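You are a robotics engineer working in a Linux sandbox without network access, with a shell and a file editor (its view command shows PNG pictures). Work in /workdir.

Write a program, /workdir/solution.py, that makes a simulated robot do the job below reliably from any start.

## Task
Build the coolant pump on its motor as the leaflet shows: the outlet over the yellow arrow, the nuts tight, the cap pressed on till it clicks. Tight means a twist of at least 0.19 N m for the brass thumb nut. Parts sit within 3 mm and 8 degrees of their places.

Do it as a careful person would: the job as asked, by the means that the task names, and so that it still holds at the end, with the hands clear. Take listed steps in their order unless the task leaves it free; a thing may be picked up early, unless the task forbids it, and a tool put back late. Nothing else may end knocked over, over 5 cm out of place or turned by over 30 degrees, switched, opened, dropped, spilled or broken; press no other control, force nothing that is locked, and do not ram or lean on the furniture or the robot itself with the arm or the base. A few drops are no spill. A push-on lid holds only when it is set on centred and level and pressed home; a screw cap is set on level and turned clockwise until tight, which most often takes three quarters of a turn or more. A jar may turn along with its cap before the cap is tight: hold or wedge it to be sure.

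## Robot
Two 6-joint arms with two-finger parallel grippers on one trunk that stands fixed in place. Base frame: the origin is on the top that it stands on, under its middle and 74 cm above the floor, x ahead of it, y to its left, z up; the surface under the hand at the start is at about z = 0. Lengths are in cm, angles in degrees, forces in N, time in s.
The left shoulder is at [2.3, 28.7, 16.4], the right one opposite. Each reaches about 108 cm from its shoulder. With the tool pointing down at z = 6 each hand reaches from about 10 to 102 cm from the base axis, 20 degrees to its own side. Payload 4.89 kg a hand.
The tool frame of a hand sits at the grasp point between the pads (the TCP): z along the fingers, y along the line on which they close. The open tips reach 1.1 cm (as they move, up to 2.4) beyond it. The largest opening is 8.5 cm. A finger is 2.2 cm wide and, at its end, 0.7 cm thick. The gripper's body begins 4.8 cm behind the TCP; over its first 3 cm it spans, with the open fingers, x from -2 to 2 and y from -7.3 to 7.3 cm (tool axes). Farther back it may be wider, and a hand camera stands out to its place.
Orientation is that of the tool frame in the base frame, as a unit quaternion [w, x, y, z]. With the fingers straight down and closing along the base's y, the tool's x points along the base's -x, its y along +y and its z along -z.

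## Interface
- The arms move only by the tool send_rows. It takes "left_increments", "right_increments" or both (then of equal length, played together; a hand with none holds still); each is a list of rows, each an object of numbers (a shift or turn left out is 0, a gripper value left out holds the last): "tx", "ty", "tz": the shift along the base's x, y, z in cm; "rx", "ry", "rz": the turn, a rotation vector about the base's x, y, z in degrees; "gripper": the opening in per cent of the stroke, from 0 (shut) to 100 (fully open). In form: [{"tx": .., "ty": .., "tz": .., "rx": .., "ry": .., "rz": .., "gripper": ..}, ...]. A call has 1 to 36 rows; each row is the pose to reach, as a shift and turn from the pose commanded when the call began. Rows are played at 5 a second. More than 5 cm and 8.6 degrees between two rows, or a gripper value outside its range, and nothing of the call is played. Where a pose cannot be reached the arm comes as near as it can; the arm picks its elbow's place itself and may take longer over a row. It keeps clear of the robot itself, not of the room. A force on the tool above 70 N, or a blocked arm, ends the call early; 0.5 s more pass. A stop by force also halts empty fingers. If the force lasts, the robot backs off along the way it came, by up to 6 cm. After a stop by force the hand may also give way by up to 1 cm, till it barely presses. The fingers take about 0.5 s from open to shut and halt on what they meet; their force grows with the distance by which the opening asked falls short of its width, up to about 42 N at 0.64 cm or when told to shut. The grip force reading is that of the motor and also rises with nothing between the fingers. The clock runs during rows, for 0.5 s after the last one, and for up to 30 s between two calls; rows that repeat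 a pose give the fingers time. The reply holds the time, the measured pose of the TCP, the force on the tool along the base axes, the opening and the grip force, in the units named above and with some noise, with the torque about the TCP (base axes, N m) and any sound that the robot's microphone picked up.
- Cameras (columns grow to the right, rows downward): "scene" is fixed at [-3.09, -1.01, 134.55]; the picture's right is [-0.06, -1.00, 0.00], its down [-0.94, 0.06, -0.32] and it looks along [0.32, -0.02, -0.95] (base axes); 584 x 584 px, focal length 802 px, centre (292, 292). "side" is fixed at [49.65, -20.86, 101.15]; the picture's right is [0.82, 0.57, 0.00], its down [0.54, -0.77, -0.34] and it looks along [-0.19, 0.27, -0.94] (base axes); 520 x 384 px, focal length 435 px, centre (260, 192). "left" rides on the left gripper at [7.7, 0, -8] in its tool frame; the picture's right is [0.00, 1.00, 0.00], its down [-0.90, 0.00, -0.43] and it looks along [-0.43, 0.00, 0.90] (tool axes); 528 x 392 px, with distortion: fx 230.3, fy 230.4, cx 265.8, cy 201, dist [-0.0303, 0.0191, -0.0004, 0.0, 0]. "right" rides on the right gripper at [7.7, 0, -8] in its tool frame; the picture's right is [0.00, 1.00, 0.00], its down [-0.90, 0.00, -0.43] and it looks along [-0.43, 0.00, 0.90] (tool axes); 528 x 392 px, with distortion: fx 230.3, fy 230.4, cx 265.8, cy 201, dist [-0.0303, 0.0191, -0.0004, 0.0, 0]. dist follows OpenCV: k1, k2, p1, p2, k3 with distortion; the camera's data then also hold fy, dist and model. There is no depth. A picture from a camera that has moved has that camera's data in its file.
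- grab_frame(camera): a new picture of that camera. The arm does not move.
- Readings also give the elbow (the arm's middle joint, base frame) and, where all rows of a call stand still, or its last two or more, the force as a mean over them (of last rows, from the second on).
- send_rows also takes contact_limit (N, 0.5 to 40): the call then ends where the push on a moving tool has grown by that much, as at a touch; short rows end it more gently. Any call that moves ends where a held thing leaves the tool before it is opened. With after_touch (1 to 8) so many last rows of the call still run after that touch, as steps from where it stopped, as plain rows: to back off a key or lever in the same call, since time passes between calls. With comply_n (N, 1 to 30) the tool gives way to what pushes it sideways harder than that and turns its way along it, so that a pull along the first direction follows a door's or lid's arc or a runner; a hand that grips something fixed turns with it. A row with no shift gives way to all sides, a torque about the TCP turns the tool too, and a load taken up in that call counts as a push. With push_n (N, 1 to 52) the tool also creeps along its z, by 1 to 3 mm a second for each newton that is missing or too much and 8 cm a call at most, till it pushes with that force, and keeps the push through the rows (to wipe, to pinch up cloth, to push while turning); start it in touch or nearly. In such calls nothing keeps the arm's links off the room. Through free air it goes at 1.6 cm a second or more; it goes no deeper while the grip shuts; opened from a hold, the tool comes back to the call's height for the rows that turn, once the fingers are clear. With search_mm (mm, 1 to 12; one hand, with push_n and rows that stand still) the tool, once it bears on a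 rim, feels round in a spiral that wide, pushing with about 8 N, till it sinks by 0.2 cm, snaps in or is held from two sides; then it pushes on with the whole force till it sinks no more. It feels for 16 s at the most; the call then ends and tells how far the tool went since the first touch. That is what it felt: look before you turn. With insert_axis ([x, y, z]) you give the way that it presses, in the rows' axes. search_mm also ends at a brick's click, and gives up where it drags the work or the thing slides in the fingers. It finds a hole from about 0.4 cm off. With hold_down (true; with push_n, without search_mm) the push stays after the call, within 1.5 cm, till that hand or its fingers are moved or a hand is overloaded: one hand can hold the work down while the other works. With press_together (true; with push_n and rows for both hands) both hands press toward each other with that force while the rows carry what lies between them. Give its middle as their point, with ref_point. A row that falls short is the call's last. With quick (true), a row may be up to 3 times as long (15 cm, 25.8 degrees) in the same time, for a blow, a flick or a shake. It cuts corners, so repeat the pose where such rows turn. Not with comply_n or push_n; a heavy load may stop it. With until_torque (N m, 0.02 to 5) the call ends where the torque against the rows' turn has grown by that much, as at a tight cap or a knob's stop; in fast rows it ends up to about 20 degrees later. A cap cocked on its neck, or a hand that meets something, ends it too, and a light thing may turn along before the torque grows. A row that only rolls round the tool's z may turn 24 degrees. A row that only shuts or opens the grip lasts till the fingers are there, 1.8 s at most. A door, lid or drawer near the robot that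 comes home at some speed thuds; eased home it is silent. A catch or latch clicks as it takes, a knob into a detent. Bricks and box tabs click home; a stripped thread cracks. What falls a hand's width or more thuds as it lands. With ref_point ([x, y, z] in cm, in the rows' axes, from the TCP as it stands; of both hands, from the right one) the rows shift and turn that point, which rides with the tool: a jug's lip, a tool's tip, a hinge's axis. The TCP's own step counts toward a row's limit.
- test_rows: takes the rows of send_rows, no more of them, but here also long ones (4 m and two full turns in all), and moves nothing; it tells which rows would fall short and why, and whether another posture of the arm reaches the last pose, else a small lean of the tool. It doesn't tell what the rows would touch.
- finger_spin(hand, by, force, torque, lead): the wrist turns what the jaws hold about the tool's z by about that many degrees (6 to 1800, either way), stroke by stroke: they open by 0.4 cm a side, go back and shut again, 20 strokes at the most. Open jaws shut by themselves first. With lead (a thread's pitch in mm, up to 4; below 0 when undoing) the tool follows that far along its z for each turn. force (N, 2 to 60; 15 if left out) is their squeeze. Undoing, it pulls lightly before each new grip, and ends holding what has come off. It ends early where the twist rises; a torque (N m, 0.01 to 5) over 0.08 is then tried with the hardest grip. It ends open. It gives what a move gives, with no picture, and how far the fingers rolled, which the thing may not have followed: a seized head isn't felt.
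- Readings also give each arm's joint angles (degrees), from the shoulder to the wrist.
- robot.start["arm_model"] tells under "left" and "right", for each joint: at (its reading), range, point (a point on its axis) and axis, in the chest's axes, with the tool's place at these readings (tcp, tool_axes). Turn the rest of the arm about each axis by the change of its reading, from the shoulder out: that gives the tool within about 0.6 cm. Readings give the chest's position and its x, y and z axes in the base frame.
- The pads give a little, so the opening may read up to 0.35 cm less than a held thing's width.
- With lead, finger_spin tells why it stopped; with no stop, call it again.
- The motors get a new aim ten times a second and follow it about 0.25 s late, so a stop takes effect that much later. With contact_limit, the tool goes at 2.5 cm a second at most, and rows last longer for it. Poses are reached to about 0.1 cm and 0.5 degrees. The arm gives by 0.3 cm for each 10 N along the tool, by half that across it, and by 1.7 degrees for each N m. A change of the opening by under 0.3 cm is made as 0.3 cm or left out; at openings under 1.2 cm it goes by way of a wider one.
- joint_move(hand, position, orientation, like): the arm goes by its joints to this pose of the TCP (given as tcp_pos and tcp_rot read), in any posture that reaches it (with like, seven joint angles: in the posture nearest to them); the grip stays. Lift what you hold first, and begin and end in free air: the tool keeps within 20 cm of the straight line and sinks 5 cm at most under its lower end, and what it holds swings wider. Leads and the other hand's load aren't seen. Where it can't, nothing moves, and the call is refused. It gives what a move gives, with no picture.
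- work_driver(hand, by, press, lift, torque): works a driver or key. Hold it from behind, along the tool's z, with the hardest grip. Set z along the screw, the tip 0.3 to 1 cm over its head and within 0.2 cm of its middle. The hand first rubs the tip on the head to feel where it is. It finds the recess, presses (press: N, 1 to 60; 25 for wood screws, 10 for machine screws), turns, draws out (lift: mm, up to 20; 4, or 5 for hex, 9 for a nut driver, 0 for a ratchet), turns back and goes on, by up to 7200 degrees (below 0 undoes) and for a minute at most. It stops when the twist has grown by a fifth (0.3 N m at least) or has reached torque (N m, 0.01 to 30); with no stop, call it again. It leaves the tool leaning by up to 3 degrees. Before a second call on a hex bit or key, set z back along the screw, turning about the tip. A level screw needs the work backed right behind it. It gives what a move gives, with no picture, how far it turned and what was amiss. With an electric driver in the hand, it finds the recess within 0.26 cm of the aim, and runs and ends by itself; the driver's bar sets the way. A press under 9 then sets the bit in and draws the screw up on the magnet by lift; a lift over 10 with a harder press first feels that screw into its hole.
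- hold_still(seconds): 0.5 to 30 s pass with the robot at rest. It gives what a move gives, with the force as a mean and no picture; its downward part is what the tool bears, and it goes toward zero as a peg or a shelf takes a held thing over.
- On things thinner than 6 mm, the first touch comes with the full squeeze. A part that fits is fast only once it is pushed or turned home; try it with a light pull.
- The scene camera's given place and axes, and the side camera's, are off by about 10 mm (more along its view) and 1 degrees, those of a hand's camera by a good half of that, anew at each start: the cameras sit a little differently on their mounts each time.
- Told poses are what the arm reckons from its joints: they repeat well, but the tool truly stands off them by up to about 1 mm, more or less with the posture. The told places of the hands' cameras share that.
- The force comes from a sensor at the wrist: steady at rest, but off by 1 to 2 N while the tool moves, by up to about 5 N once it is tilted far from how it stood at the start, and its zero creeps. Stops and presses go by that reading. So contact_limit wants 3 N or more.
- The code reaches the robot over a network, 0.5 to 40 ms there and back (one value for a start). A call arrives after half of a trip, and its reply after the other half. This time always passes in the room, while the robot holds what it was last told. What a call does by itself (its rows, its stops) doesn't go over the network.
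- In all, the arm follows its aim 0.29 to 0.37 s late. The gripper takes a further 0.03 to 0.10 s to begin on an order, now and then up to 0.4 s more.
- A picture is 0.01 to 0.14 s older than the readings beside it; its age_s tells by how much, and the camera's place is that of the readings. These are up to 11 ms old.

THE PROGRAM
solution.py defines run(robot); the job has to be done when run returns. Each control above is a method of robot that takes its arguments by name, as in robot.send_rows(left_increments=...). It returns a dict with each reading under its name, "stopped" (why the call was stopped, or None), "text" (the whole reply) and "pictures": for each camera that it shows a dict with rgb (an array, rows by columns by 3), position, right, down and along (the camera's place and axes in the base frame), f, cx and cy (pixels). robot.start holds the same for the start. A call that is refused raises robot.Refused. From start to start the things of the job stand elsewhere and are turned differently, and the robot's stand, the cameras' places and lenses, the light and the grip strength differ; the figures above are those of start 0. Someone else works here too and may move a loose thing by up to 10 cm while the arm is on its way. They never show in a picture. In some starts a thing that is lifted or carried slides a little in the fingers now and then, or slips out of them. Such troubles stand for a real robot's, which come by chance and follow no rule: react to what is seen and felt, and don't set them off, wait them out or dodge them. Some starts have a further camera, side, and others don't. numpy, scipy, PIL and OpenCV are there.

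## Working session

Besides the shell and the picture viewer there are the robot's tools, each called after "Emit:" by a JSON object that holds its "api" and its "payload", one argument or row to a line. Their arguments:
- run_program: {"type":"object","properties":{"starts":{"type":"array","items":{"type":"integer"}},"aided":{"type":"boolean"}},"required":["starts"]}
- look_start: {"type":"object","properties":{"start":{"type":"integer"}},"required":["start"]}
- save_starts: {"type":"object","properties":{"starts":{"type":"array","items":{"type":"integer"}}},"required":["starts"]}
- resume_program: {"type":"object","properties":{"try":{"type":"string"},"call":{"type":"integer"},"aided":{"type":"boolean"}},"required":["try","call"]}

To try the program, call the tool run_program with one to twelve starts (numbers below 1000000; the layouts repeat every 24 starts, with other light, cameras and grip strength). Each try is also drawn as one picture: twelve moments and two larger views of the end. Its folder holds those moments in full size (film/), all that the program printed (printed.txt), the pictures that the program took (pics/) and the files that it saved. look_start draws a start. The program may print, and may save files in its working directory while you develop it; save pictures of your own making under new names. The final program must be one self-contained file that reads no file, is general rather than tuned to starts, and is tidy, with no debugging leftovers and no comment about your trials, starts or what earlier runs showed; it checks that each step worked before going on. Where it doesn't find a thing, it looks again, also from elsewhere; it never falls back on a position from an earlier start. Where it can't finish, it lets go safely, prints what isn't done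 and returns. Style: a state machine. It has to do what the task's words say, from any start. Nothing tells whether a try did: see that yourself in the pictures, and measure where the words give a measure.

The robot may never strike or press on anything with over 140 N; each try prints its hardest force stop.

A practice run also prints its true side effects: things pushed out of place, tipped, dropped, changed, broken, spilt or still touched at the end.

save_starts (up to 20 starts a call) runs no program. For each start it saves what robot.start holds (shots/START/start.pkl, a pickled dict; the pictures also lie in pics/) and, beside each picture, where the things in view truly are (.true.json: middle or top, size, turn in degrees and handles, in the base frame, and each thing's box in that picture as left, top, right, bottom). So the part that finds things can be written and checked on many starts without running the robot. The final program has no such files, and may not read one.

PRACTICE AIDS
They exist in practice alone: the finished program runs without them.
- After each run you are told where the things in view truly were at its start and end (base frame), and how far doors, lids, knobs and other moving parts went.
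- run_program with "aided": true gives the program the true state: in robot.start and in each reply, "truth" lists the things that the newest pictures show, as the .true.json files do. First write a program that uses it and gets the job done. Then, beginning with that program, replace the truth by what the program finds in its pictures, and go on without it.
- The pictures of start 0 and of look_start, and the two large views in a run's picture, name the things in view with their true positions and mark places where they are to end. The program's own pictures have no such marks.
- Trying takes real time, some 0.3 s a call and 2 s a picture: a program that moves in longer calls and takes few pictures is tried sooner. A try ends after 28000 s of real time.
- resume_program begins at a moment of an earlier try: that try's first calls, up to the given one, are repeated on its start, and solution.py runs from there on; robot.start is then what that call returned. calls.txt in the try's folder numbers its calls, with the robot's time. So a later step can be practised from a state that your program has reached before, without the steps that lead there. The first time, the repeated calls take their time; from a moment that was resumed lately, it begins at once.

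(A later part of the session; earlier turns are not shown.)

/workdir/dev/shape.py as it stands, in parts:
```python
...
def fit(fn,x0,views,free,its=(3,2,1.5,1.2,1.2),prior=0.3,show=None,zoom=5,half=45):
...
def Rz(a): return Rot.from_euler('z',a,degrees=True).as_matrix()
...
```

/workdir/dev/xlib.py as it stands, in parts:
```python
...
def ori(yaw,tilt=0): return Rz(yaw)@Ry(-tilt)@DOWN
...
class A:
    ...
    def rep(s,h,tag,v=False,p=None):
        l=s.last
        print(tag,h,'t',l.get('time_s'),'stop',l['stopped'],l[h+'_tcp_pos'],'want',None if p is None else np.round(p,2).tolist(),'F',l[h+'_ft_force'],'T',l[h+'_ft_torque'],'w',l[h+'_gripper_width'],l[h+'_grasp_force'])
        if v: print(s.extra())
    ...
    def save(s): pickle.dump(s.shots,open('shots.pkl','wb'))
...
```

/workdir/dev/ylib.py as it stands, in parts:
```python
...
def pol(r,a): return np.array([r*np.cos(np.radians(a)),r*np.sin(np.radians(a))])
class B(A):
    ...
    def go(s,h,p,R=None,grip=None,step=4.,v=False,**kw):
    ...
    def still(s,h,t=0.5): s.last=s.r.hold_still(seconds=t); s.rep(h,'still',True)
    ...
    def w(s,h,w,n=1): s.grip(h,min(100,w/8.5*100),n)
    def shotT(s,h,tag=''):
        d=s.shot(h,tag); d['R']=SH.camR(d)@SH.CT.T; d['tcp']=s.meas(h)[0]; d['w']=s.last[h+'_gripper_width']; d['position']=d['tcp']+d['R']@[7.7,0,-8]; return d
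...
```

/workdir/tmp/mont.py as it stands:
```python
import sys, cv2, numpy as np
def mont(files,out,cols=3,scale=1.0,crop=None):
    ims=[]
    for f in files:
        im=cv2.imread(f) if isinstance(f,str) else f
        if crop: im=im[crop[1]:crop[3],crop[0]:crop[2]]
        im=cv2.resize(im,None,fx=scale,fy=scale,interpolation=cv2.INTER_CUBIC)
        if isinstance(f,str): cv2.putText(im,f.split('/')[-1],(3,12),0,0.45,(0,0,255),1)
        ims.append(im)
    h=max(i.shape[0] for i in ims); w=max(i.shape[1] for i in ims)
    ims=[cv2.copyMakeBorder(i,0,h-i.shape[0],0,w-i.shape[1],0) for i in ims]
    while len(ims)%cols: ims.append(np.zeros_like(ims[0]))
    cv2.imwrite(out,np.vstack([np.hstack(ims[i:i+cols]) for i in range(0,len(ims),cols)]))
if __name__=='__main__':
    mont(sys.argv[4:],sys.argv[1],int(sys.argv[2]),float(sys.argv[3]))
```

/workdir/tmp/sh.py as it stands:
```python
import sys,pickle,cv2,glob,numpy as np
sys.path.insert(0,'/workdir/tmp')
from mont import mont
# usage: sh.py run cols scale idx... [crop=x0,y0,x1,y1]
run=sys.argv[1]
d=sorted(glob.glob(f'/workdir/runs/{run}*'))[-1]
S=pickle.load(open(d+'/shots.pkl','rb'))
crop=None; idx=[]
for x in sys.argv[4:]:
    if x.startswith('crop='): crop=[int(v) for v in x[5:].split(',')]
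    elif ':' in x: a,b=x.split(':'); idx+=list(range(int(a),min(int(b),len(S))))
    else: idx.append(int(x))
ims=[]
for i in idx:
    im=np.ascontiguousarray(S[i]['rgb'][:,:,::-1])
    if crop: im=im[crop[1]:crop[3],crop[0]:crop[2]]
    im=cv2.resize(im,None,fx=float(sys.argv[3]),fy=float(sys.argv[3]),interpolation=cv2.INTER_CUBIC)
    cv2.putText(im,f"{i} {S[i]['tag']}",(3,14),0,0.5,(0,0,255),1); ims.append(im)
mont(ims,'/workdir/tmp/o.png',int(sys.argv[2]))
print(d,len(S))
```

View /workdir/tmp/o.png

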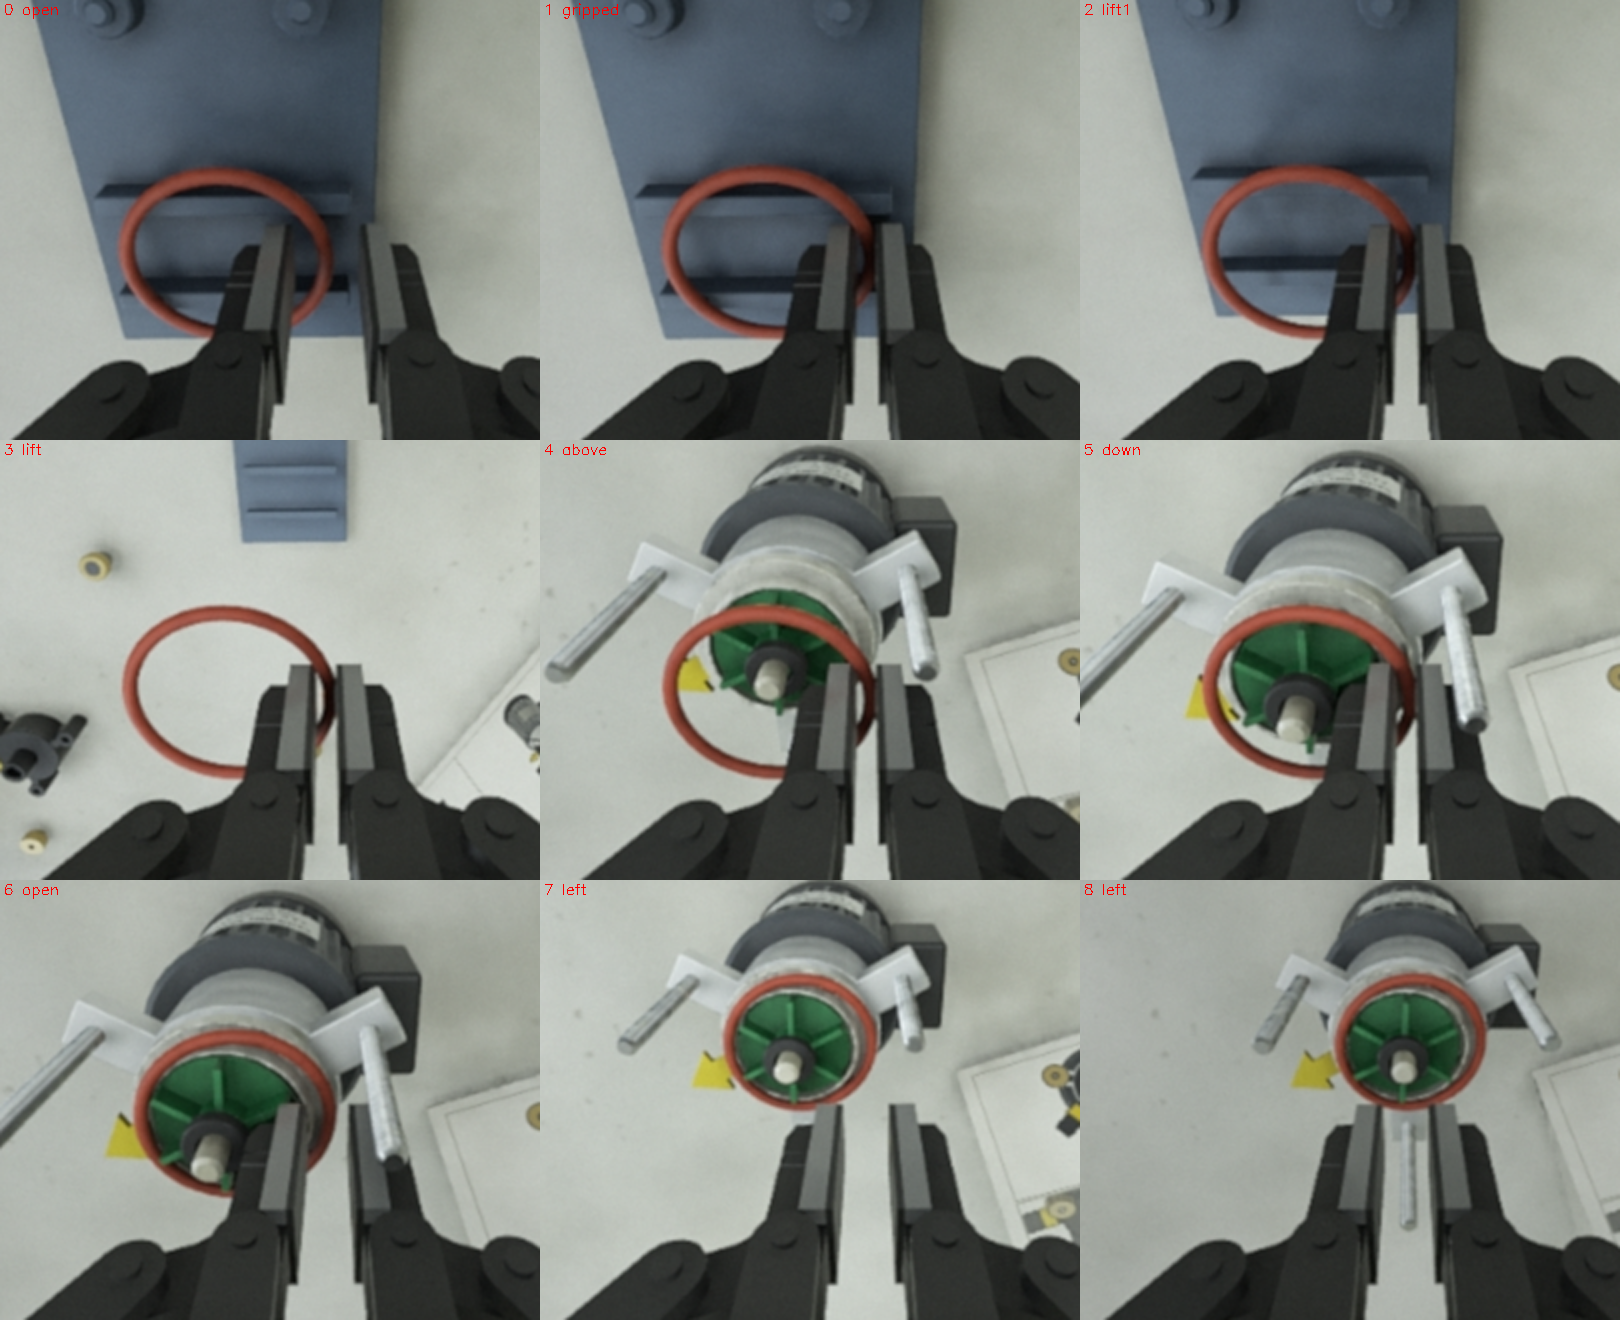

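```bash
cd /workdir; cat tmp/parts.py; cat dev/geo.py; cat runs/010*/calls.txt | tail -25
```

```text
import sys; sys.path.insert(0,'/workdir/dev')
from shape import *
A=loadT('004'); C=loadT('006')
what=sys.argv[1]
def held(i,base):
    # views of the held part: own camera (2) and side camera (2)
    V=[C[i+2],C[i+3],C[i+4],C[i+5]]
    for s in V:
        s['held']=True
        st=s['state']; q=st['left_tcp_rot']
        s['owner']=dict(tcp=np.array(st['left_tcp_pos']),R=Rot.from_quat([*q[1:],q[0]]).as_matrix(),w=st['left_gripper_width'])
    return V
def pose(x,s):
    if s.get('held'):
        o=s['owner']; R=o['R']@np.diag([-1,1,-1.])
        p=o['tcp']+R@[x['hx'],x['hy'],x['hz']]
        if s['cam']=='right': p=p+[x['sx'],0,x['sz']]
        return p,R
    return np.array([x['x'],x['y'],0]),np.eye(3)
H=dict(hx=0,hy=0,sx=0,sz=0)
if what=='rear':
    V=[A[15],A[16],A[17],A[18],A[20],A[21],A[22],A[23]]+held(0,0)
    def fn(x,s):
        c=[(0,0,x['rr'],x['zt']),(0,0,x['ri'],x['zt']),(0,0,x['rf'],x['z2']),(0,0,x['rf'],x['z1']),(0,0,x['rc'],x['z3']),(0,0,x['ro'],0),(0,0,x['rb'],x['zb']),(0,0,x['rh'],x['zb'])]
        f=[(0,0,x['ro'],0,x['z1']),(0,0,x['rf'],x['z1'],x['z2'])]
        sol=[(0,0,x['ri'],x['rr'],x['z2'],x['zt']),(0,0,x['rc'],x['rf'],x['z1'],x['z2']),(0,0,x['rc'],x['ro'],0,x['z1']),(0,0,0,x['ro'],0,.3)]
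        return (dict(c=c,f=f,s=sol),*pose(x,s))
    x=dict(x=36.2,y=-8.8,hz=-5.7,**H,rr=2.4,ri=2.2,zt=4.1,rf=2.9,z2=3.4,z1=2.8,rc=1.45,z3=3.4,ro=1.75,rb=.62,rh=.45,zb=1.0)
    first='x y hx hy hz sx sz'
if what=='impeller':
    V=[A[12],A[13],A[14],A[15],A[16],A[17],A[10],A[11]]+held(12,0)
    def fn(x,s):
        c=[(0,0,x['rd'],x['z2']),(0,0,x['rd'],x['z1']),(0,0,x['rh'],x['zt']),(0,0,x['ri'],x['zt']),(0,0,x['ro'],0),(0,0,x['rj'],0)]
        f=[(0,0,x['ro'],0,x['z1'])]
        sol=[(0,0,x['ri'],x['rh'],0,x['zt']),(0,0,x['ri'],x['rd'],x['z1'],x['z2']),(0,0,x['rj'],x['ro'],0,x['z1'])]
        return (dict(c=c,f=f,s=sol),*pose(x,s))
    x=dict(x=27.5,y=-1.5,hz=-3.9,**H,rd=2.1,z1=2.0,z2=2.25,rh=.7,ri=.45,zt=3.0,ro=1.3,rj=.5)
    first='x y hx hy hz sx sz'
if what=='strainer':
    V=[A[9],A[10],A[11],A[12],A[13],A[14],A[2],A[5]]+held(18,0)
    def fn(x,s):
        c=[(0,0,x['r'],x['z2']),(0,0,x['r'],x['z1']),(0,0,x['ri'],x['zt']),(0,0,x['ro'],0)]
        f=[(0,0,x['ro'],0,x['z1'])]
        sol=[(0,0,0,x['r'],x['z1'],x['z2']),(0,0,0,x['ro'],0,x['z1'])]
        return (dict(c=c,f=f,s=sol),*pose(x,s))
    x=dict(x=23,y=5.8,hz=-3.8,**H,r=1.07,z1=1.5,z2=2.05,ri=.62,zt=2.1,ro=.62)
    first='x y hx hy hz sx sz'
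if what=='nut':
    V=[A[21],A[22],A[23],A[20],A[18],A[17],A[16],C[25]]+held(24,0)
    def fn(x,s):
        c=[(0,0,x['r'],x['zt']),(0,0,x['r'],x['z1']),(0,0,x['ri'],x['zt']),(0,0,x['ro'],0),(0,0,x['rj'],0)]
        f=[(0,0,x['ro'],0,x['z1']),(0,0,x['r'],x['z1'],x['zt'])]
        sol=[(0,0,0,x['r'],x['z1'],x['zt']),(0,0,0,x['ro'],0,x['z1'])]
        return (dict(c=c,f=f,s=sol),*pose(x,s))
    x=dict(x=44.5,y=-6,hz=-3.0,**H,r=1.2,z1=.6,ri=.32,zt=1.5,ro=.7,rj=.35)
    first='x y hx hy hz sx sz'
if what=='cap':
    V=[A[18],A[17],A[16],A[15],C[49]]+held(48,0)
    def fn(x,s):
        c=[(0,0,x['r'],x['zt']),(0,0,x['rl'],0),(0,0,x['ri'],0)]
        f=[(0,0,x['r'],.3,x['zt'])]
        sol=[(0,0,0,x['r'],0,x['zt'])]
        return (dict(c=c,f=f,s=sol),*pose(x,s))
    x=dict(x=44.9,y=.2,hz=-3.24,**H,r=1.35,rl=1.4,ri=1.1,zt=1.75)
    first='x y hx hy hz sx sz'
if what=='front':
    V=[A[28],A[29],A[30],A[12],A[14],A[9],A[25]]
    def fn(x,s):
        st=[pol(x['rs'],a) for a in(60,180,300)]
        c=[(0,0,x['r'],x['z1']),(0,0,x['r'],0),(0,0,x['rn'],x['zt']),(0,0,x['ri'],x['zt'])]
        f=[(0,0,x['r'],0,x['z1']),(0,0,x['rn'],x['z1'],x['zt'])]
        sol=[(0,0,0,x['r'],0,x['z1']),(0,0,0,x['rn'],0,x['zt'])]
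        for p in st:
            c+=[(*p,x['re'],x['ze']),(*p,x['re'],x['z0']),(*p,x['rh'],x['ze'])]; f+=[(*p,x['re'],x['z0'],x['ze'])]; sol+=[(*p,0,x['re'],x['z0'],x['ze'])]
        o=np.array([x['x'],x['y'],0])
        if s['cam']=='left': o=o+[x['lx'],x['ly'],0]
        R=Rz(x['yaw']); e=(campose(s,CAL[s['cam']])[0]-o)@R
        v=np.array([0,e[1],e[2]-x['zo']]); n=np.array([0,-v[2],v[1]])/np.linalg.norm(v)
        l=[([x['a0'],0,x['zo']]+k*n*x['ry'],[x['a1'],0,x['zo']]+k*n*x['ry']) for k in(-1,1)]
        return dict(c=c,f=f,s=sol,l=l),o,R
    def T(obs): return tri([(lambda p,d:(p,d[0]))(*rays(s,[u],CAL[s['cam']])) for s,u in obs])
    k=1902/1736/1.2
    n=T([(A[28],((859-579)*k,(1530-1287)*k)),(A[29],((1433-1157)*k,(1590-1287)*k)),(A[30],(277*k,(1963-1716)*k))]); print(n)
    e=T([(A[28],((839-579)*k,(1464-1287)*k)),(A[29],((1403-1157)*k,(1497-1287)*k)),(A[30],(256*k,(1892-1716)*k))]); print(e,np.degrees(np.arctan2(*(e-n)[1::-1])))
    y=T([(A[28],((896-579)*k,(1478-1287)*k)),(A[29],((1481-1157)*k,(1513-1287)*k)),(A[30],(319*k,(1914-1716)*k))]); print(y,np.degrees(np.arctan2(*(y-n)[1::-1])))
    x=dict(x=n[0],y=n[1],lx=0,ly=0,yaw=-133,rs=4.5,r=2.9,z1=2.4,rn=1.1,ri=.68,zt=4.6,re=.8,rh=.38,ze=2.6,z0=0,zo=1.3,ry=.75,a0=3.5,a1=4.8)
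    first='x y lx ly yaw'
if what=='board':
    V=A[0:9]
    def fn(x,s):
        c=[(x['sx'],x['sy'],x['ro'],x['sz']),(x['sx'],x['sy'],x['ri'],x['sz'])]
        f=[(x['px'],x['py'],x['pr'],2.4,5.9)]; c+=[(x['px'],x['py'],x['pt'],x['pz']),(x['hx'],0,x['hr'],x['hz']),(x['kx'],0,x['kr'],x['kz']),(x['kx'],0,x['ki'],x['kz'])]
        sol=[(x['px'],x['py'],0,x['pr'],0,6.1)]
        for y in(-x['ry'],x['ry']): c+=[(x['rx'],y,x['rr'],x['rz']),(x['rx'],y,x['rh'],x['rz'])]
        L,W,z=x['L'],x['W'],x['zb']; q=[(L,W,z),(L,-W,z),(-L,-W,z),(-L,W,z)]
        return dict(c=c,f=f,s=sol,l=[(q[i],q[(i+1)%4]) for i in range(4)]),np.array([x['x'],x['y'],0]),Rz(x['yaw'])
    V=[A[0],A[1],A[2],A[3],A[5],A[6],A[7],A[8]]
    x=dict(x=32.3,y=22.8,yaw=-68,sx=7,sy=0,ro=2.83,ri=2.45,sz=1.6,px=-4,py=0,pr=.4,pt=.36,pz=6.15,hx=-4,hr=.85,hz=2.2,kx=-8.2,kr=1.1,ki=.75,kz=1.2,rx=.5,ry=2.1,rr=.9,rh=.47,rz=1.9,L=11,W=4,zb=.5)
    first='x y yaw'
x=fit(fn,x,V,first.split(),its=(4,3))
x=fit(fn,x,V,[k for k in x],its=(2,1.5,1.5,1.2,1.2),show='bright' if what in('front','board') else None)
import numpy as np, cv2, pickle, glob
from scipy.spatial.transform import Rotation as Rot
from scipy.optimize import least_squares
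def load(run): return pickle.load(open(sorted(glob.glob(f'/workdir/runs/{run}*'))[-1]+'/shots.pkl','rb'))
def camR(s):
    R=np.array([s['right'],s['down'],s['along']]).T
    u,_,v=np.linalg.svd(R); return u@v
def campose(s,cal):
    R=camR(s); return np.array(s['position'])+R@cal[:3], R@Rot.from_rotvec(np.radians(cal[3:6])).as_matrix()
def proj(s,P,cal):
    p,R=campose(s,cal); q=(np.asarray(P)-p)@R
    x=q[...,0]/q[...,2]; y=q[...,1]/q[...,2]
    k1,k2,p1,p2,k3=s.get('dist',np.zeros(5)); r2=x*x+y*y; g=1+k1*r2+k2*r2*r2+k3*r2**3
    xd=x*g+2*p1*x*y+p2*(r2+2*x*x); yd=y*g+p1*(r2+2*y*y)+2*p2*x*y
    return np.stack([s['f']*xd+s['cx']-.5,s.get('fy',s['f'])*yd+s['cy']-.5],-1)
def rays(s,uv,cal):
    p,R=campose(s,cal)
    K=np.array([[s['f'],0,s['cx']-.5],[0,s.get('fy',s['f']),s['cy']-.5],[0,0,1]])
    n=cv2.undistortPoints(np.asarray(uv,float).reshape(-1,1,2),K,np.array(s.get('dist',np.zeros(5)),float)).reshape(-1,2)
    d=np.c_[n,np.ones(len(n))]@R.T
    return p,d/np.linalg.norm(d,axis=1,keepdims=True)
def tri(obs):
    A=np.zeros((3,3)); b=np.zeros(3)
    for p,d in obs:
        M=np.eye(3)-np.outer(d,d); A+=M; b+=M@p
    return np.linalg.solve(A,b)
100 112.2 s grab_frame
101 113.3 s send_rows
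102 116.1 s send_rows
103 117.3 s send_rows
104 118.8 s send_rows
105 118.8 s grab_frame
106 120.1 s send_rows
107 120.1 s grab_frame
108 121.1 s hold_still
109 122.5 s send_rows
110 122.5 s grab_frame
111 124.4 s send_rows
112 124.4 s grab_frame
113 127.1 s send_rows
114 128.1 s send_rows
115 128.1 s grab_frame
116 130.3 s send_rows
117 131.3 s hold_still
118 131.3 s grab_frame
119 132.6 s send_rows
120 132.6 s grab_frame
121 133.7 s send_rows
122 133.7 s grab_frame
123 134.5 s send_rows
124 134.5 s grab_frame
```

```bash
cd /workdir; cat >> dev/ylib.py <<'EOF'
def front_fn(x,s):
    st=[pol(4.5,a) for a in(60,180,300)]
    c=[(0,0,2.86,2.6),(0,0,2.86,0),(0,0,1.07,4.6),(0,0,.78,4.6)]
    f=[(0,0,2.86,0,2.6),(0,0,1.07,2.6,4.6)]
    sol=[(0,0,0,2.86,0,2.6),(0,0,0,1.07,0,4.6)]
    for p in st:
        c+=[(*p,.766,2.6),(*p,.766,0),(*p,.34,2.6)]; f+=[(*p,.766,0,2.6)]; sol+=[(*p,0,.766,0,2.6)]
    return dict(c=c,f=f,s=sol),np.array([x['x'],x['y'],x['z']]),Rz(x['yaw'])
EOF
cat > solution.py <<'EOF'
import sys; sys.path.insert(0,'/workdir/dev')
from ylib import *
def run(robot):
    a=B(robot); L='left'
    M=np.array([43.52,-22.84]); my=-86.0; yaw=my+60
    def tr(n): print([t for t in a.truth if n in t['name']])
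    Q=M+pol(2.535,yaw+90)+[0,-.03]
    a.go(L,[*Q,26],ori(yaw)); a.go(L,[*Q,18]); a.shotT(L,'above');tr('seal')
    a.go(L,[*Q,16.55],step=.3,contact_limit=5); a.still(L); a.shotT(L,'down');tr('seal')
    a.w(L,1.2,2); a.shotT(L,'open'); tr('seal')
    a.go(L,[*Q,21]); a.go(L,[*M,21]); a.shotT(L,'left'); tr('seal')
    a.go(L,[*M,28])
    F=np.array([20.45,-14.96]); fy=-132.5
    g=fy+120
    a.go(L,[*F,28],ori(g),grip=50); a.go(L,[*F,9]); v=a.shotT(L,'front')
    x=SH.fit(front_fn,dict(x=F[0],y=F[1],z=0,yaw=fy),[v],['x','y','yaw'])
    F=np.array([x['x'],x['y']])
    a.go(L,[*F,2.8+2.43],step=1,contact_limit=10); a.w(L,0,2); v=a.shotT(L,'gripped')
    x=SH.fit(front_fn,x,[v],['x','y','yaw'])
    a.go(L,[*F,8],step=1);a.go(L,[*F,28]); 
    a.go(L,[*M,28],ori(my+120)); a.go(L,[*M,24]); v=a.shotT(L,'above')
    x=SH.fit(front_fn,dict(x=M[0],y=M[1],z=24-5.23,yaw=my),[v],['x','y','z','yaw']); tr('front')
    a.go(L,[*M,17.5],step=.3,contact_limit=6); a.still(L); a.shotT(L,'down');tr('front')
    a.save()
EOF
```

```text
(no output)
```

Emit:
{"api": "resume_program", "payload": {
  "try": "010_start0",
  "call": 112,
  "aided": true
}}

```text
start 0: the program ran to its end; ended at 155 s after 26 calls; force stops 0; side effects: pump volute is still touched; picture: runs/011_start0/film.png
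truly, at the start (base frame, cm): pump motor middle [44.3, -22.5, 8.9], turned -116.0 degrees; white rear casing middle [36.2, -8.8, 2.1], turned -138.0 degrees; ceramic spindle middle [30.8, 26.5, 3.4], turned -68.0 degrees; carbon thrust ring middle [30.6, 21.6, 1.7], turned -68.0 degrees; carbon thrust ring middle [34.5, 23.2, 1.7], turned -68.0 degrees; green impeller middle [27.5, -1.5, 1.5], turned 87.0 degrees; red casing seal middle [34.9, 16.3, 1.6], turned -68.0 degrees; black front casing middle [20.2, -16.2, 2.3], turned -163.0 degrees; brass inlet strainer middle [23.0, 5.8, 1.1], turned -51.0 degrees; brass thumb nut middle [44.5, -6.0, 0.8], turned -74.0 degrees; brass thumb nut middle [31.7, -21.7, 0.8], turned 28.0 degrees; brass thumb nut middle [21.8, -29.4, 0.8], turned -66.0 degrees; orange inlet cap middle [44.9, 0.2, 0.9], turned -149.0 degrees; pump leaflet middle [67.5, 0.9, 13.3], turned -97.0 degrees; pump parts board middle [32.3, 22.8, 1.1], turned -68.0 degrees
truly, at the end (base frame, cm): pump motor middle [44.3, -22.5, 8.9], turned -116.0 degrees; white rear casing middle [43.5, -22.9, 11.6], turned -131.0 degrees; red casing seal middle [43.5, -22.8, 13.3], turned -27.0 degrees; black front casing middle [44.3, -23.9, 15.8], turned -116.0 degrees; brass inlet strainer middle [23.0, 5.8, 1.1], turned -51.0 degrees; brass thumb nut middle [44.5, -6.0, 0.8], turned -74.0 degrees; brass thumb nut middle [31.7, -21.7, 0.8], turned 28.0 degrees; brass thumb nut middle [21.8, -29.4, 0.8], turned -66.0 degrees; orange inlet cap middle [44.9, 0.2, 0.9], turned -149.0 degrees; pump leaflet middle [67.5, 0.9, 13.3], turned -97.0 degrees
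}]
go left t 133.1 stop None [44.63, -20.6, 21.04] want [44.63, -20.59, 21.0] F [0.0, 0.2, -0.5] T [-0.04, 0.01, -0.01] w 1.19 0.0
go left t 134.0 stop None [43.5, -22.86, 20.96] want [43.52, -22.84, 21.0] F [0.0, 0.4, -0.3] T [-0.07, 0.04, 0.01] w 1.19 0.0
[{'name': 'red casing seal', 'centre': [43.5, -22.8, 13.3], 'size': [5.7, 5.7, 0.4], 'yaw': -27.0, 'tilt': 0, 'foot_top_z': [13.1, 13.5]}]
go left t 135.0 stop None [43.48, -22.85, 28.01] want [43.52, -22.84, 28.0] F [0.1, -0.2, -0.5] T [0.02, 0.03, 0.0] w 1.19 0.0
go left t 137.2 stop None [20.43, -14.96, 28.02] want [20.45, -14.96, 28.0] F [0.7, -0.1, -0.3] T [0.03, 0.12, 0.0] w 4.29 0.1
go left t 138.9 stop None [20.39, -15.01, 9.0] want [20.45, -14.96, 9.0] F [0.0, 0.2, -0.2] T [-0.02, 0.01, 0.02] w 4.29 0.1
x=20.444(0.006) y=-14.980(0.007) yaw=-132.336(0.126) | med 0.315 232
go left t 141.2 stop None [20.41, -15.0, 5.2] want [20.44, -14.98, 5.23] F [0.0, 0.7, 0.2] T [-0.1, 0.02, 0.01] w 4.29 0.1
grip left t 142.7 stop None [20.41, -15.0, 5.2] want None F [-0.3, 0.5, 0.0] T [-0.09, -0.02, 0.02] w 2.15 41.4
left joints allow a turn about the tool's z of: [220.0, -50.0]
x=20.418(0.006) y=-15.059(0.006) yaw=-132.274(0.103) | med 0.398 165
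go left t 144.1 stop None [20.42, -15.02, 8.01] want [20.44, -14.98, 8.0] F [0.4, 0.1, -1.0] T [-0.02, 0.08, -0.01] w 2.15 42.1
go left t 145.9 stop None [20.41, -14.99, 28.03] want [20.44, -14.98, 28.0] F [0.0, 0.4, -1.8] T [-0.04, 0.02, -0.01] w 2.15 42.4
go left t 148.0 stop None [43.53, -22.88, 28.01] want [43.52, -22.84, 28.0] F [0.2, -0.2, -1.0] T [0.02, 0.04, 0.0] w 2.15 41.6
go left t 148.8 stop None [43.55, -22.88, 23.99] want [43.52, -22.84, 24.0] F [-0.2, 0.0, -0.6] T [0.0, 0.01, 0.02] w 2.15 41.7
x=43.586(0.010) y=-22.914(0.008) z=18.827(0.025) yaw=-85.692(0.092) | med 0.286 162
[{'name': 'black front casing', 'centre': [44.3, -23.9, 21.1], 'size': [10.6, 8.4, 4.6], 'yaw': -116.0, 'tilt': 0, 'foot_top_z': [18.8, 23.4]}]
go left t 153.8 stop stopped in row 21 (left hand): the force on the tool changed by as much as was asked; the commanded pose now lies on the row's line, as far along as the tool got [43.49, -22.85, 18.68] want [43.52, -22.84, 17.5] F [0.9, -0.1, 0.4] T [-0.03, 0.09, 0.02] w 2.15 41.6
still left t 154.8 stop None [43.49, -22.85, 18.68] want None F [0.7, -0.1, 0.1] T [-0.03, 0.08, 0.04] w 2.15 41.8

[{'name': 'black front casing', 'centre': [44.3, -23.9, 15.8], 'size': [10.6, 8.4, 4.6], 'yaw': -116.0, 'tilt': 0, 'foot_top_z': [13.5, 18.1]}]
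```

```bash
cd /workdir; cut -c1-220 runs/011*/printed.txt; python3 tmp/sh.py 011 3 1.6 0:9 crop=100,100,430,392
```

```text
go left t 127.1 stop None [44.55, -20.64, 25.98] want [44.63, -20.59, 26.0] F [0.4, 0.3, -0.3] T [-0.06, 0.07, 0.0] w 0.59 40.4
go left t 128.1 stop None [44.64, -20.62, 18.0] want [44.63, -20.59, 18.0] F [0.2, 0.4, 0.0] T [-0.05, 0.04, 0.03] w 0.59 40.8
[{'name': 'red casing seal', 'centre': [43.5, -22.9, 15.9], 'size': [5.7, 5.7, 0.4], 'yaw': -27.0, 'tilt': 1, 'foot_top_z': [15.7, 16.2]}]
go left t 129.8 stop None [44.63, -20.61, 16.57] want [44.63, -20.59, 16.55] F [-0.1, 0.4, 0.6] T [-0.06, -0.01, 0.01] w 0.59 40.6
still left t 130.8 stop None [44.63, -20.61, 16.57] want None F [-0.2, 0.7, 0.5] T [-0.11, -0.04, 0.02] w 0.59 40.6

[{'name': 'red casing seal', 'centre': [43.5, -22.9, 14.5], 'size': [5.7, 5.7, 0.4], 'yaw': -27.0, 'tilt': 1, 'foot_top_z': [14.3, 14.7]}]
grip left t 132.1 stop None [44.63, -20.61, 16.58] want None F [0.1, 0.8, 0.9] T [-0.12, 0.02, 0.02] w 1.19 0.1
left joints allow a turn about the tool's z of: [190.0, -150.0]
[{'name': 'red casing seal', 'centre': [43.5, -22.8, 13.3], 'size': [5.7, 5.7, 0.4], 'yaw': -27.0, 'tilt': 0, 'foot_top_z': [13.1, 13.5]}]
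go left t 133.1 stop None [44.63, -20.6, 21.04] want [44.63, -20.59, 21.0] F [0.0, 0.2, -0.5] T [-0.04, 0.01, -0.01] w 1.19 0.0
go left t 134.0 stop None [43.5, -22.86, 20.96] want [43.52, -22.84, 21.0] F [0.0, 0.4, -0.3] T [-0.07, 0.04, 0.01] w 1.19 0.0
[{'name': 'red casing seal', 'centre': [43.5, -22.8, 13.3], 'size': [5.7, 5.7, 0.4], 'yaw': -27.0, 'tilt': 0, 'foot_top_z': [13.1, 13.5]}]
go left t 135.0 stop None [43.48, -22.85, 28.01] want [43.52, -22.84, 28.0] F [0.1, -0.2, -0.5] T [0.02, 0.03, 0.0] w 1.19 0.0
go left t 137.2 stop None [20.43, -14.96, 28.02] want [20.45, -14.96, 28.0] F [0.7, -0.1, -0.3] T [0.03, 0.12, 0.0] w 4.29 0.1
go left t 138.9 stop None [20.39, -15.01, 9.0] want [20.45, -14.96, 9.0] F [0.0, 0.2, -0.2] T [-0.02, 0.01, 0.02] w 4.29 0.1
x=20.444(0.006) y=-14.980(0.007) yaw=-132.336(0.126) | med 0.315 232
go left t 141.2 stop None [20.41, -15.0, 5.2] want [20.44, -14.98, 5.23] F [0.0, 0.7, 0.2] T [-0.1, 0.02, 0.01] w 4.29 0.1
grip left t 142.7 stop None [20.41, -15.0, 5.2] want None F [-0.3, 0.5, 0.0] T [-0.09, -0.02, 0.02] w 2.15 41.4
left joints allow a turn about the tool's z of: [220.0, -50.0]
x=20.418(0.006) y=-15.059(0.006) yaw=-132.274(0.103) | med 0.398 165
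go left t 144.1 stop None [20.42, -15.02, 8.01] want [20.44, -14.98, 8.0] F [0.4, 0.1, -1.0] T [-0.02, 0.08, -0.01] w 2.15 42.1
go left t 145.9 stop None [20.41, -14.99, 28.03] want [20.44, -14.98, 28.0] F [0.0, 0.4, -1.8] T [-0.04, 0.02, -0.01] w 2.15 42.4
go left t 148.0 stop None [43.53, -22.88, 28.01] want [43.52, -22.84, 28.0] F [0.2, -0.2, -1.0] T [0.02, 0.04, 0.0] w 2.15 41.6
go left t 148.8 stop None [43.55, -22.88, 23.99] want [43.52, -22.84, 24.0] F [-0.2, 0.0, -0.6] T [0.0, 0.01, 0.02] w 2.15 41.7
x=43.586(0.010) y=-22.914(0.008) z=18.827(0.025) yaw=-85.692(0.092) | med 0.286 162
[{'name': 'black front casing', 'centre': [44.3, -23.9, 21.1], 'size': [10.6, 8.4, 4.6], 'yaw': -116.0, 'tilt': 0, 'foot_top_z': [18.8, 23.4]}]
go left t 153.8 stop stopped in row 21 (left hand): the force on the tool changed by as much as was asked; the commanded pose now lies on the row's line, as far along as the tool got [43.49, -22.85, 18.68] want [43.52, -
still left t 154.8 stop None [43.49, -22.85, 18.68] want None F [0.7, -0.1, 0.1] T [-0.03, 0.08, 0.04] w 2.15 41.8

[{'name': 'black front casing', 'centre': [44.3, -23.9, 15.8], 'size': [10.6, 8.4, 4.6], 'yaw': -116.0, 'tilt': 0, 'foot_top_z': [13.5, 18.1]}]
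/workdir/runs/011_start0 8
```

View /workdir/tmp/o.png

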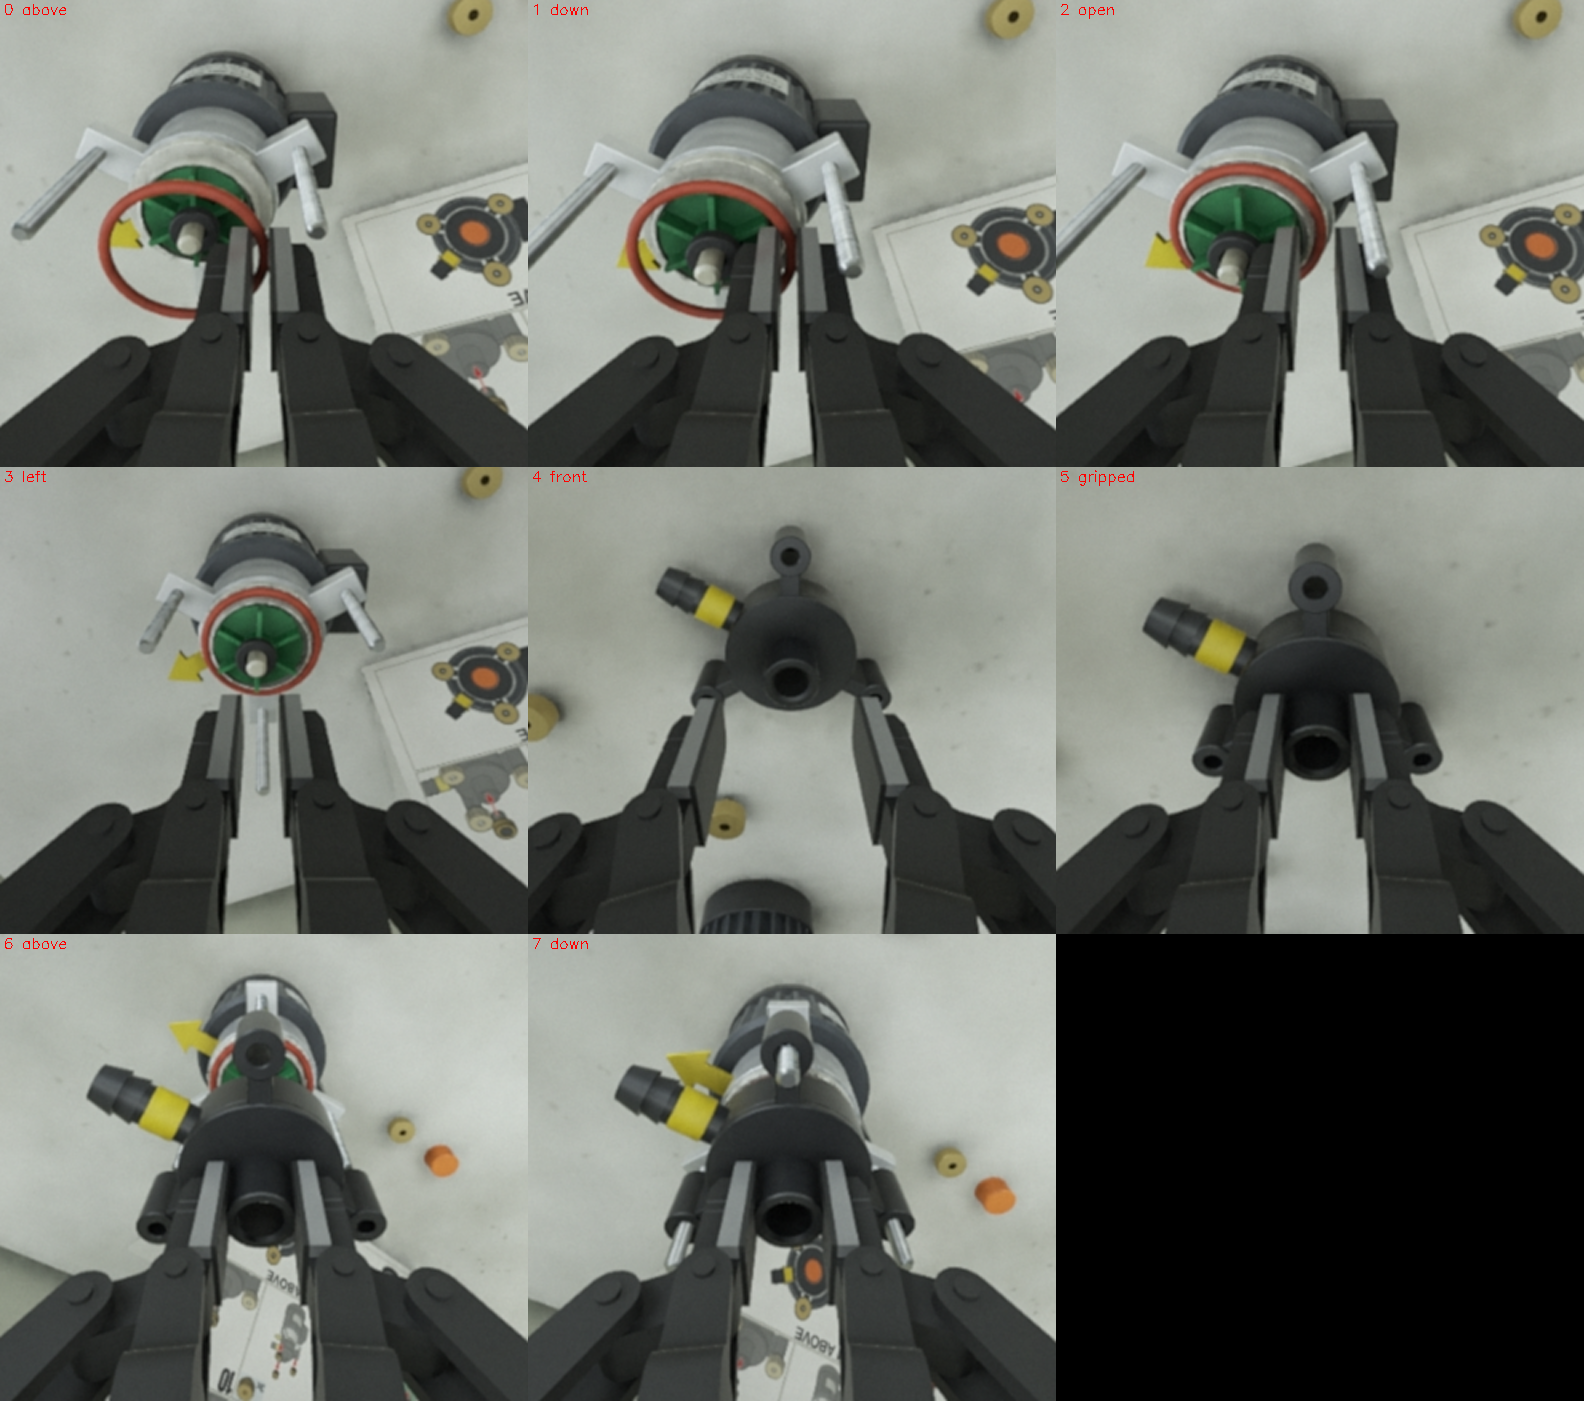

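```bash
cd /workdir; tail -3 runs/011*/calls.txt; cat >> dev/ylib.py <<'EOF'
def nut_fn(x,s):
    return dict(c=[(0,0,1.2,1.5),(0,0,1.2,.5),(0,0,.3,1.5)],f=[(0,0,1.2,.5,1.5)],s=[(0,0,0,1.2,.5,1.5),(0,0,0,.7,0,.5)]),np.array([x['x'],x['y'],x['z']]),np.eye(3)
EOF
cat > solution.py <<'EOF'
import sys; sys.path.insert(0,'/workdir/dev')
from ylib import *
def run(robot):
    a=B(robot); L='left'
    M=np.array([43.52,-22.84]); my=-86.0; yaw=my+60
    def tr(n): print([t for t in a.truth if n in t['name']])
    a.w(L,3.2); a.go(L,[*M,23]); v=a.shotT(L,'front')
    x=SH.fit(front_fn,dict(x=M[0],y=M[1],z=13.5,yaw=my),[v],['x','y','z','yaw'])
    a.go(L,[*M,27])
    N=np.array([44.5,-6.0]); S=M+pol(4.5,my+180)
    a.go(L,[*N,27],ori(0),grip=50); a.go(L,[*N,6]); v=a.shotT(L,'nut')
    x=SH.fit(nut_fn,dict(x=N[0],y=N[1],z=0),[v],['x','y']); N=np.array([x['x'],x['y']])
    a.go(L,[*N,.6+2.4],step=1,contact_limit=10); a.w(L,0,2); v=a.shotT(L,'gripped')
    x=SH.fit(nut_fn,dict(x=N[0],y=N[1],z=0),[v],['x','y'])
    a.go(L,[*N,6],step=1); a.go(L,[*N,27]); a.go(L,[*S,27]); a.go(L,[*S,21.6]); a.shotT(L,'above')
    a.go(L,[*S,18.8],step=.3,contact_limit=6); a.still(L); a.shotT(L,'down'); tr('nut')
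    a.last=robot.finger_spin(hand=L,by=360,lead=1.0,torque=0.25); a.rep(L,'spin',True); a.shotT(L,'spun'); tr('nut')
    a.last=robot.finger_spin(hand=L,by=720,lead=1.0,torque=0.25); a.rep(L,'spin',True); a.shotT(L,'spun'); tr('nut')
    a.save()
EOF
```

```text
136 153.8 s send_rows
137 154.8 s hold_still
138 154.8 s grab_frame
```

Emit:
{"api": "resume_program", "payload": {
  "try": "011_start0",
  "call": 138,
  "aided": true
}}

```text
start 0: the program ran to its end; ended at 242 s after 22 calls; force stops 0; side effects: none; picture: runs/012_start0/film.png
truly, at the start (base frame, cm): pump motor middle [44.3, -22.5, 8.9], turned -116.0 degrees; white rear casing middle [36.2, -8.8, 2.1], turned -138.0 degrees; ceramic spindle middle [30.8, 26.5, 3.4], turned -68.0 degrees; carbon thrust ring middle [30.6, 21.6, 1.7], turned -68.0 degrees; carbon thrust ring middle [34.5, 23.2, 1.7], turned -68.0 degrees; green impeller middle [27.5, -1.5, 1.5], turned 87.0 degrees; red casing seal middle [34.9, 16.3, 1.6], turned -68.0 degrees; black front casing middle [20.2, -16.2, 2.3], turned -163.0 degrees; brass inlet strainer middle [23.0, 5.8, 1.1], turned -51.0 degrees; brass thumb nut middle [44.5, -6.0, 0.8], turned -74.0 degrees; brass thumb nut middle [31.7, -21.7, 0.8], turned 28.0 degrees; brass thumb nut middle [21.8, -29.4, 0.8], turned -66.0 degrees; orange inlet cap middle [44.9, 0.2, 0.9], turned -149.0 degrees; pump leaflet middle [67.5, 0.9, 13.3], turned -97.0 degrees; pump parts board middle [32.3, 22.8, 1.1], turned -68.0 degrees
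truly, at the end (base frame, cm): pump motor middle [44.3, -22.4, 8.9], turned -116.0 degrees; white rear casing middle [43.5, -22.8, 11.6], turned -131.0 degrees; carbon thrust ring middle [43.5, -22.9, 14.4], turned -85.0 degrees; green impeller middle [43.5, -22.9, 12.7], turned 91.0 degrees; red casing seal middle [43.5, -22.8, 13.3], turned -27.0 degrees; black front casing middle [44.3, -23.8, 15.8], turned -116.0 degrees; brass inlet strainer middle [23.0, 5.8, 1.1], turned -51.0 degrees; brass thumb nut middle [43.3, -18.3, 17.1], turned -72.0 degrees; brass thumb nut middle [31.7, -21.7, 0.8], turned 28.0 degrees; brass thumb nut middle [21.8, -29.4, 0.8], turned -66.0 degrees; orange inlet cap middle [44.9, 0.2, 0.9], turned -149.0 degrees; pump leaflet middle [67.5, 0.9, 13.3], turned -97.0 degrees
ol's z of: [210.0, -130.0]
x=44.600(0.008) y=-6.092(0.008) | med 0.152 61
go left t 165.9 stop None [44.57, -6.03, 5.99] want [44.55, -6.02, 6.0] F [0.3, 0.4, -1.4] T [-0.05, 0.05, 0.0] w 2.41 41.8
go left t 167.8 stop None [44.53, -6.0, 27.07] want [44.55, -6.02, 27.0] F [-0.1, -0.1, -1.0] T [-0.01, 0.0, -0.01] w 2.41 41.7
go left t 169.2 stop None [43.23, -18.38, 26.93] want [43.21, -18.35, 27.0] F [-0.1, 0.2, -0.8] T [-0.03, 0.01, 0.02] w 2.41 41.5
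go left t 170.3 stop None [43.22, -18.4, 21.61] want [43.21, -18.35, 21.6] F [0.2, 0.3, -0.2] T [-0.04, 0.06, 0.02] w 2.41 41.5
go left t 172.7 stop stopped in row 9 (left hand): the force on the tool changed by as much as was asked; the commanded pose now lies on the row's line, as far along as the tool got [43.28, -18.31, 19.69] want [43.21, -18.35, 18.8] F [0.2, 0.4, 1.8] T [0.04, 0.04, 0.02] w 2.41 41.5
still left t 173.7 stop None [43.27, -18.32, 19.69] want None F [-0.2, 3.1, 1.3] T [0.07, 0.02, -0.01] w 2.41 41.1

[{'name': 'brass thumb nut', 'centre': [43.3, -18.3, 17.4], 'size': [2.5, 2.4, 1.5], 'yaw': -73.0, 'tilt': 0, 'foot_top_z': [16.7, 18.2]}, {'name': 'brass thumb nut', 'centre': [31.7, -21.7, 0.8], 'size': [2.5, 2.4, 1.5], 'yaw': 28.0, 'tilt': 0, 'foot_top_z': [0.0, 1.5]}, {'name': 'brass thumb nut', 'centre': [21.8, -29.4, 0.8], 'size': [2.5, 2.4, 1.5], 'yaw': -66.0, 'tilt': 0, 'foot_top_z': [0.0, 1.5]}]
spin left t 193.3 stop None [43.31, -18.31, 19.62] want None F [0.3, 0.0, -0.4] T [0.0, 0.06, 0.01] w 3.6 0.0
fingers rolled: 360.0 | strokes: 3
[{'name': 'brass thumb nut', 'centre': [43.3, -18.3, 17.3], 'size': [2.5, 2.4, 1.5], 'yaw': -72.0, 'tilt': 0, 'foot_top_z': [16.6, 18.1]}, {'name': 'brass thumb nut', 'centre': [31.7, -21.7, 0.8], 'size': [2.5, 2.4, 1.5], 'yaw': 28.0, 'tilt': 0, 'foot_top_z': [0.0, 1.5]}, {'name': 'brass thumb nut', 'centre': [21.8, -29.4, 0.8], 'size': [2.5, 2.4, 1.5], 'yaw': -66.0, 'tilt': 0, 'foot_top_z': [0.0, 1.5]}]
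spin left t 242.2 stop None [43.28, -18.24, 19.37] want None F [-0.2, -0.3, 0.0] T [0.02, -0.01, 0.03] w 3.6 0.1
fingers rolled: 720.0 | strokes: 5
[{'name': 'brass thumb nut', 'centre': [43.3, -18.3, 17.1], 'size': [2.5, 2.4, 1.5], 'yaw': -72.0, 'tilt': 0, 'foot_top_z': [16.4, 17.9]}, {'name': 'brass thumb nut', 'centre': [31.7, -21.7, 0.8], 'size': [2.5, 2.4, 1.5], 'yaw': 28.0, 'tilt': 0, 'foot_top_z': [0.0, 1.5]}, {'name': 'brass thumb nut', 'centre': [21.8, -29.4, 0.8], 'size': [2.5, 2.4, 1.5], 'yaw': -66.0, 'tilt': 0, 'foot_top_z': [0.0, 1.5]}]
```

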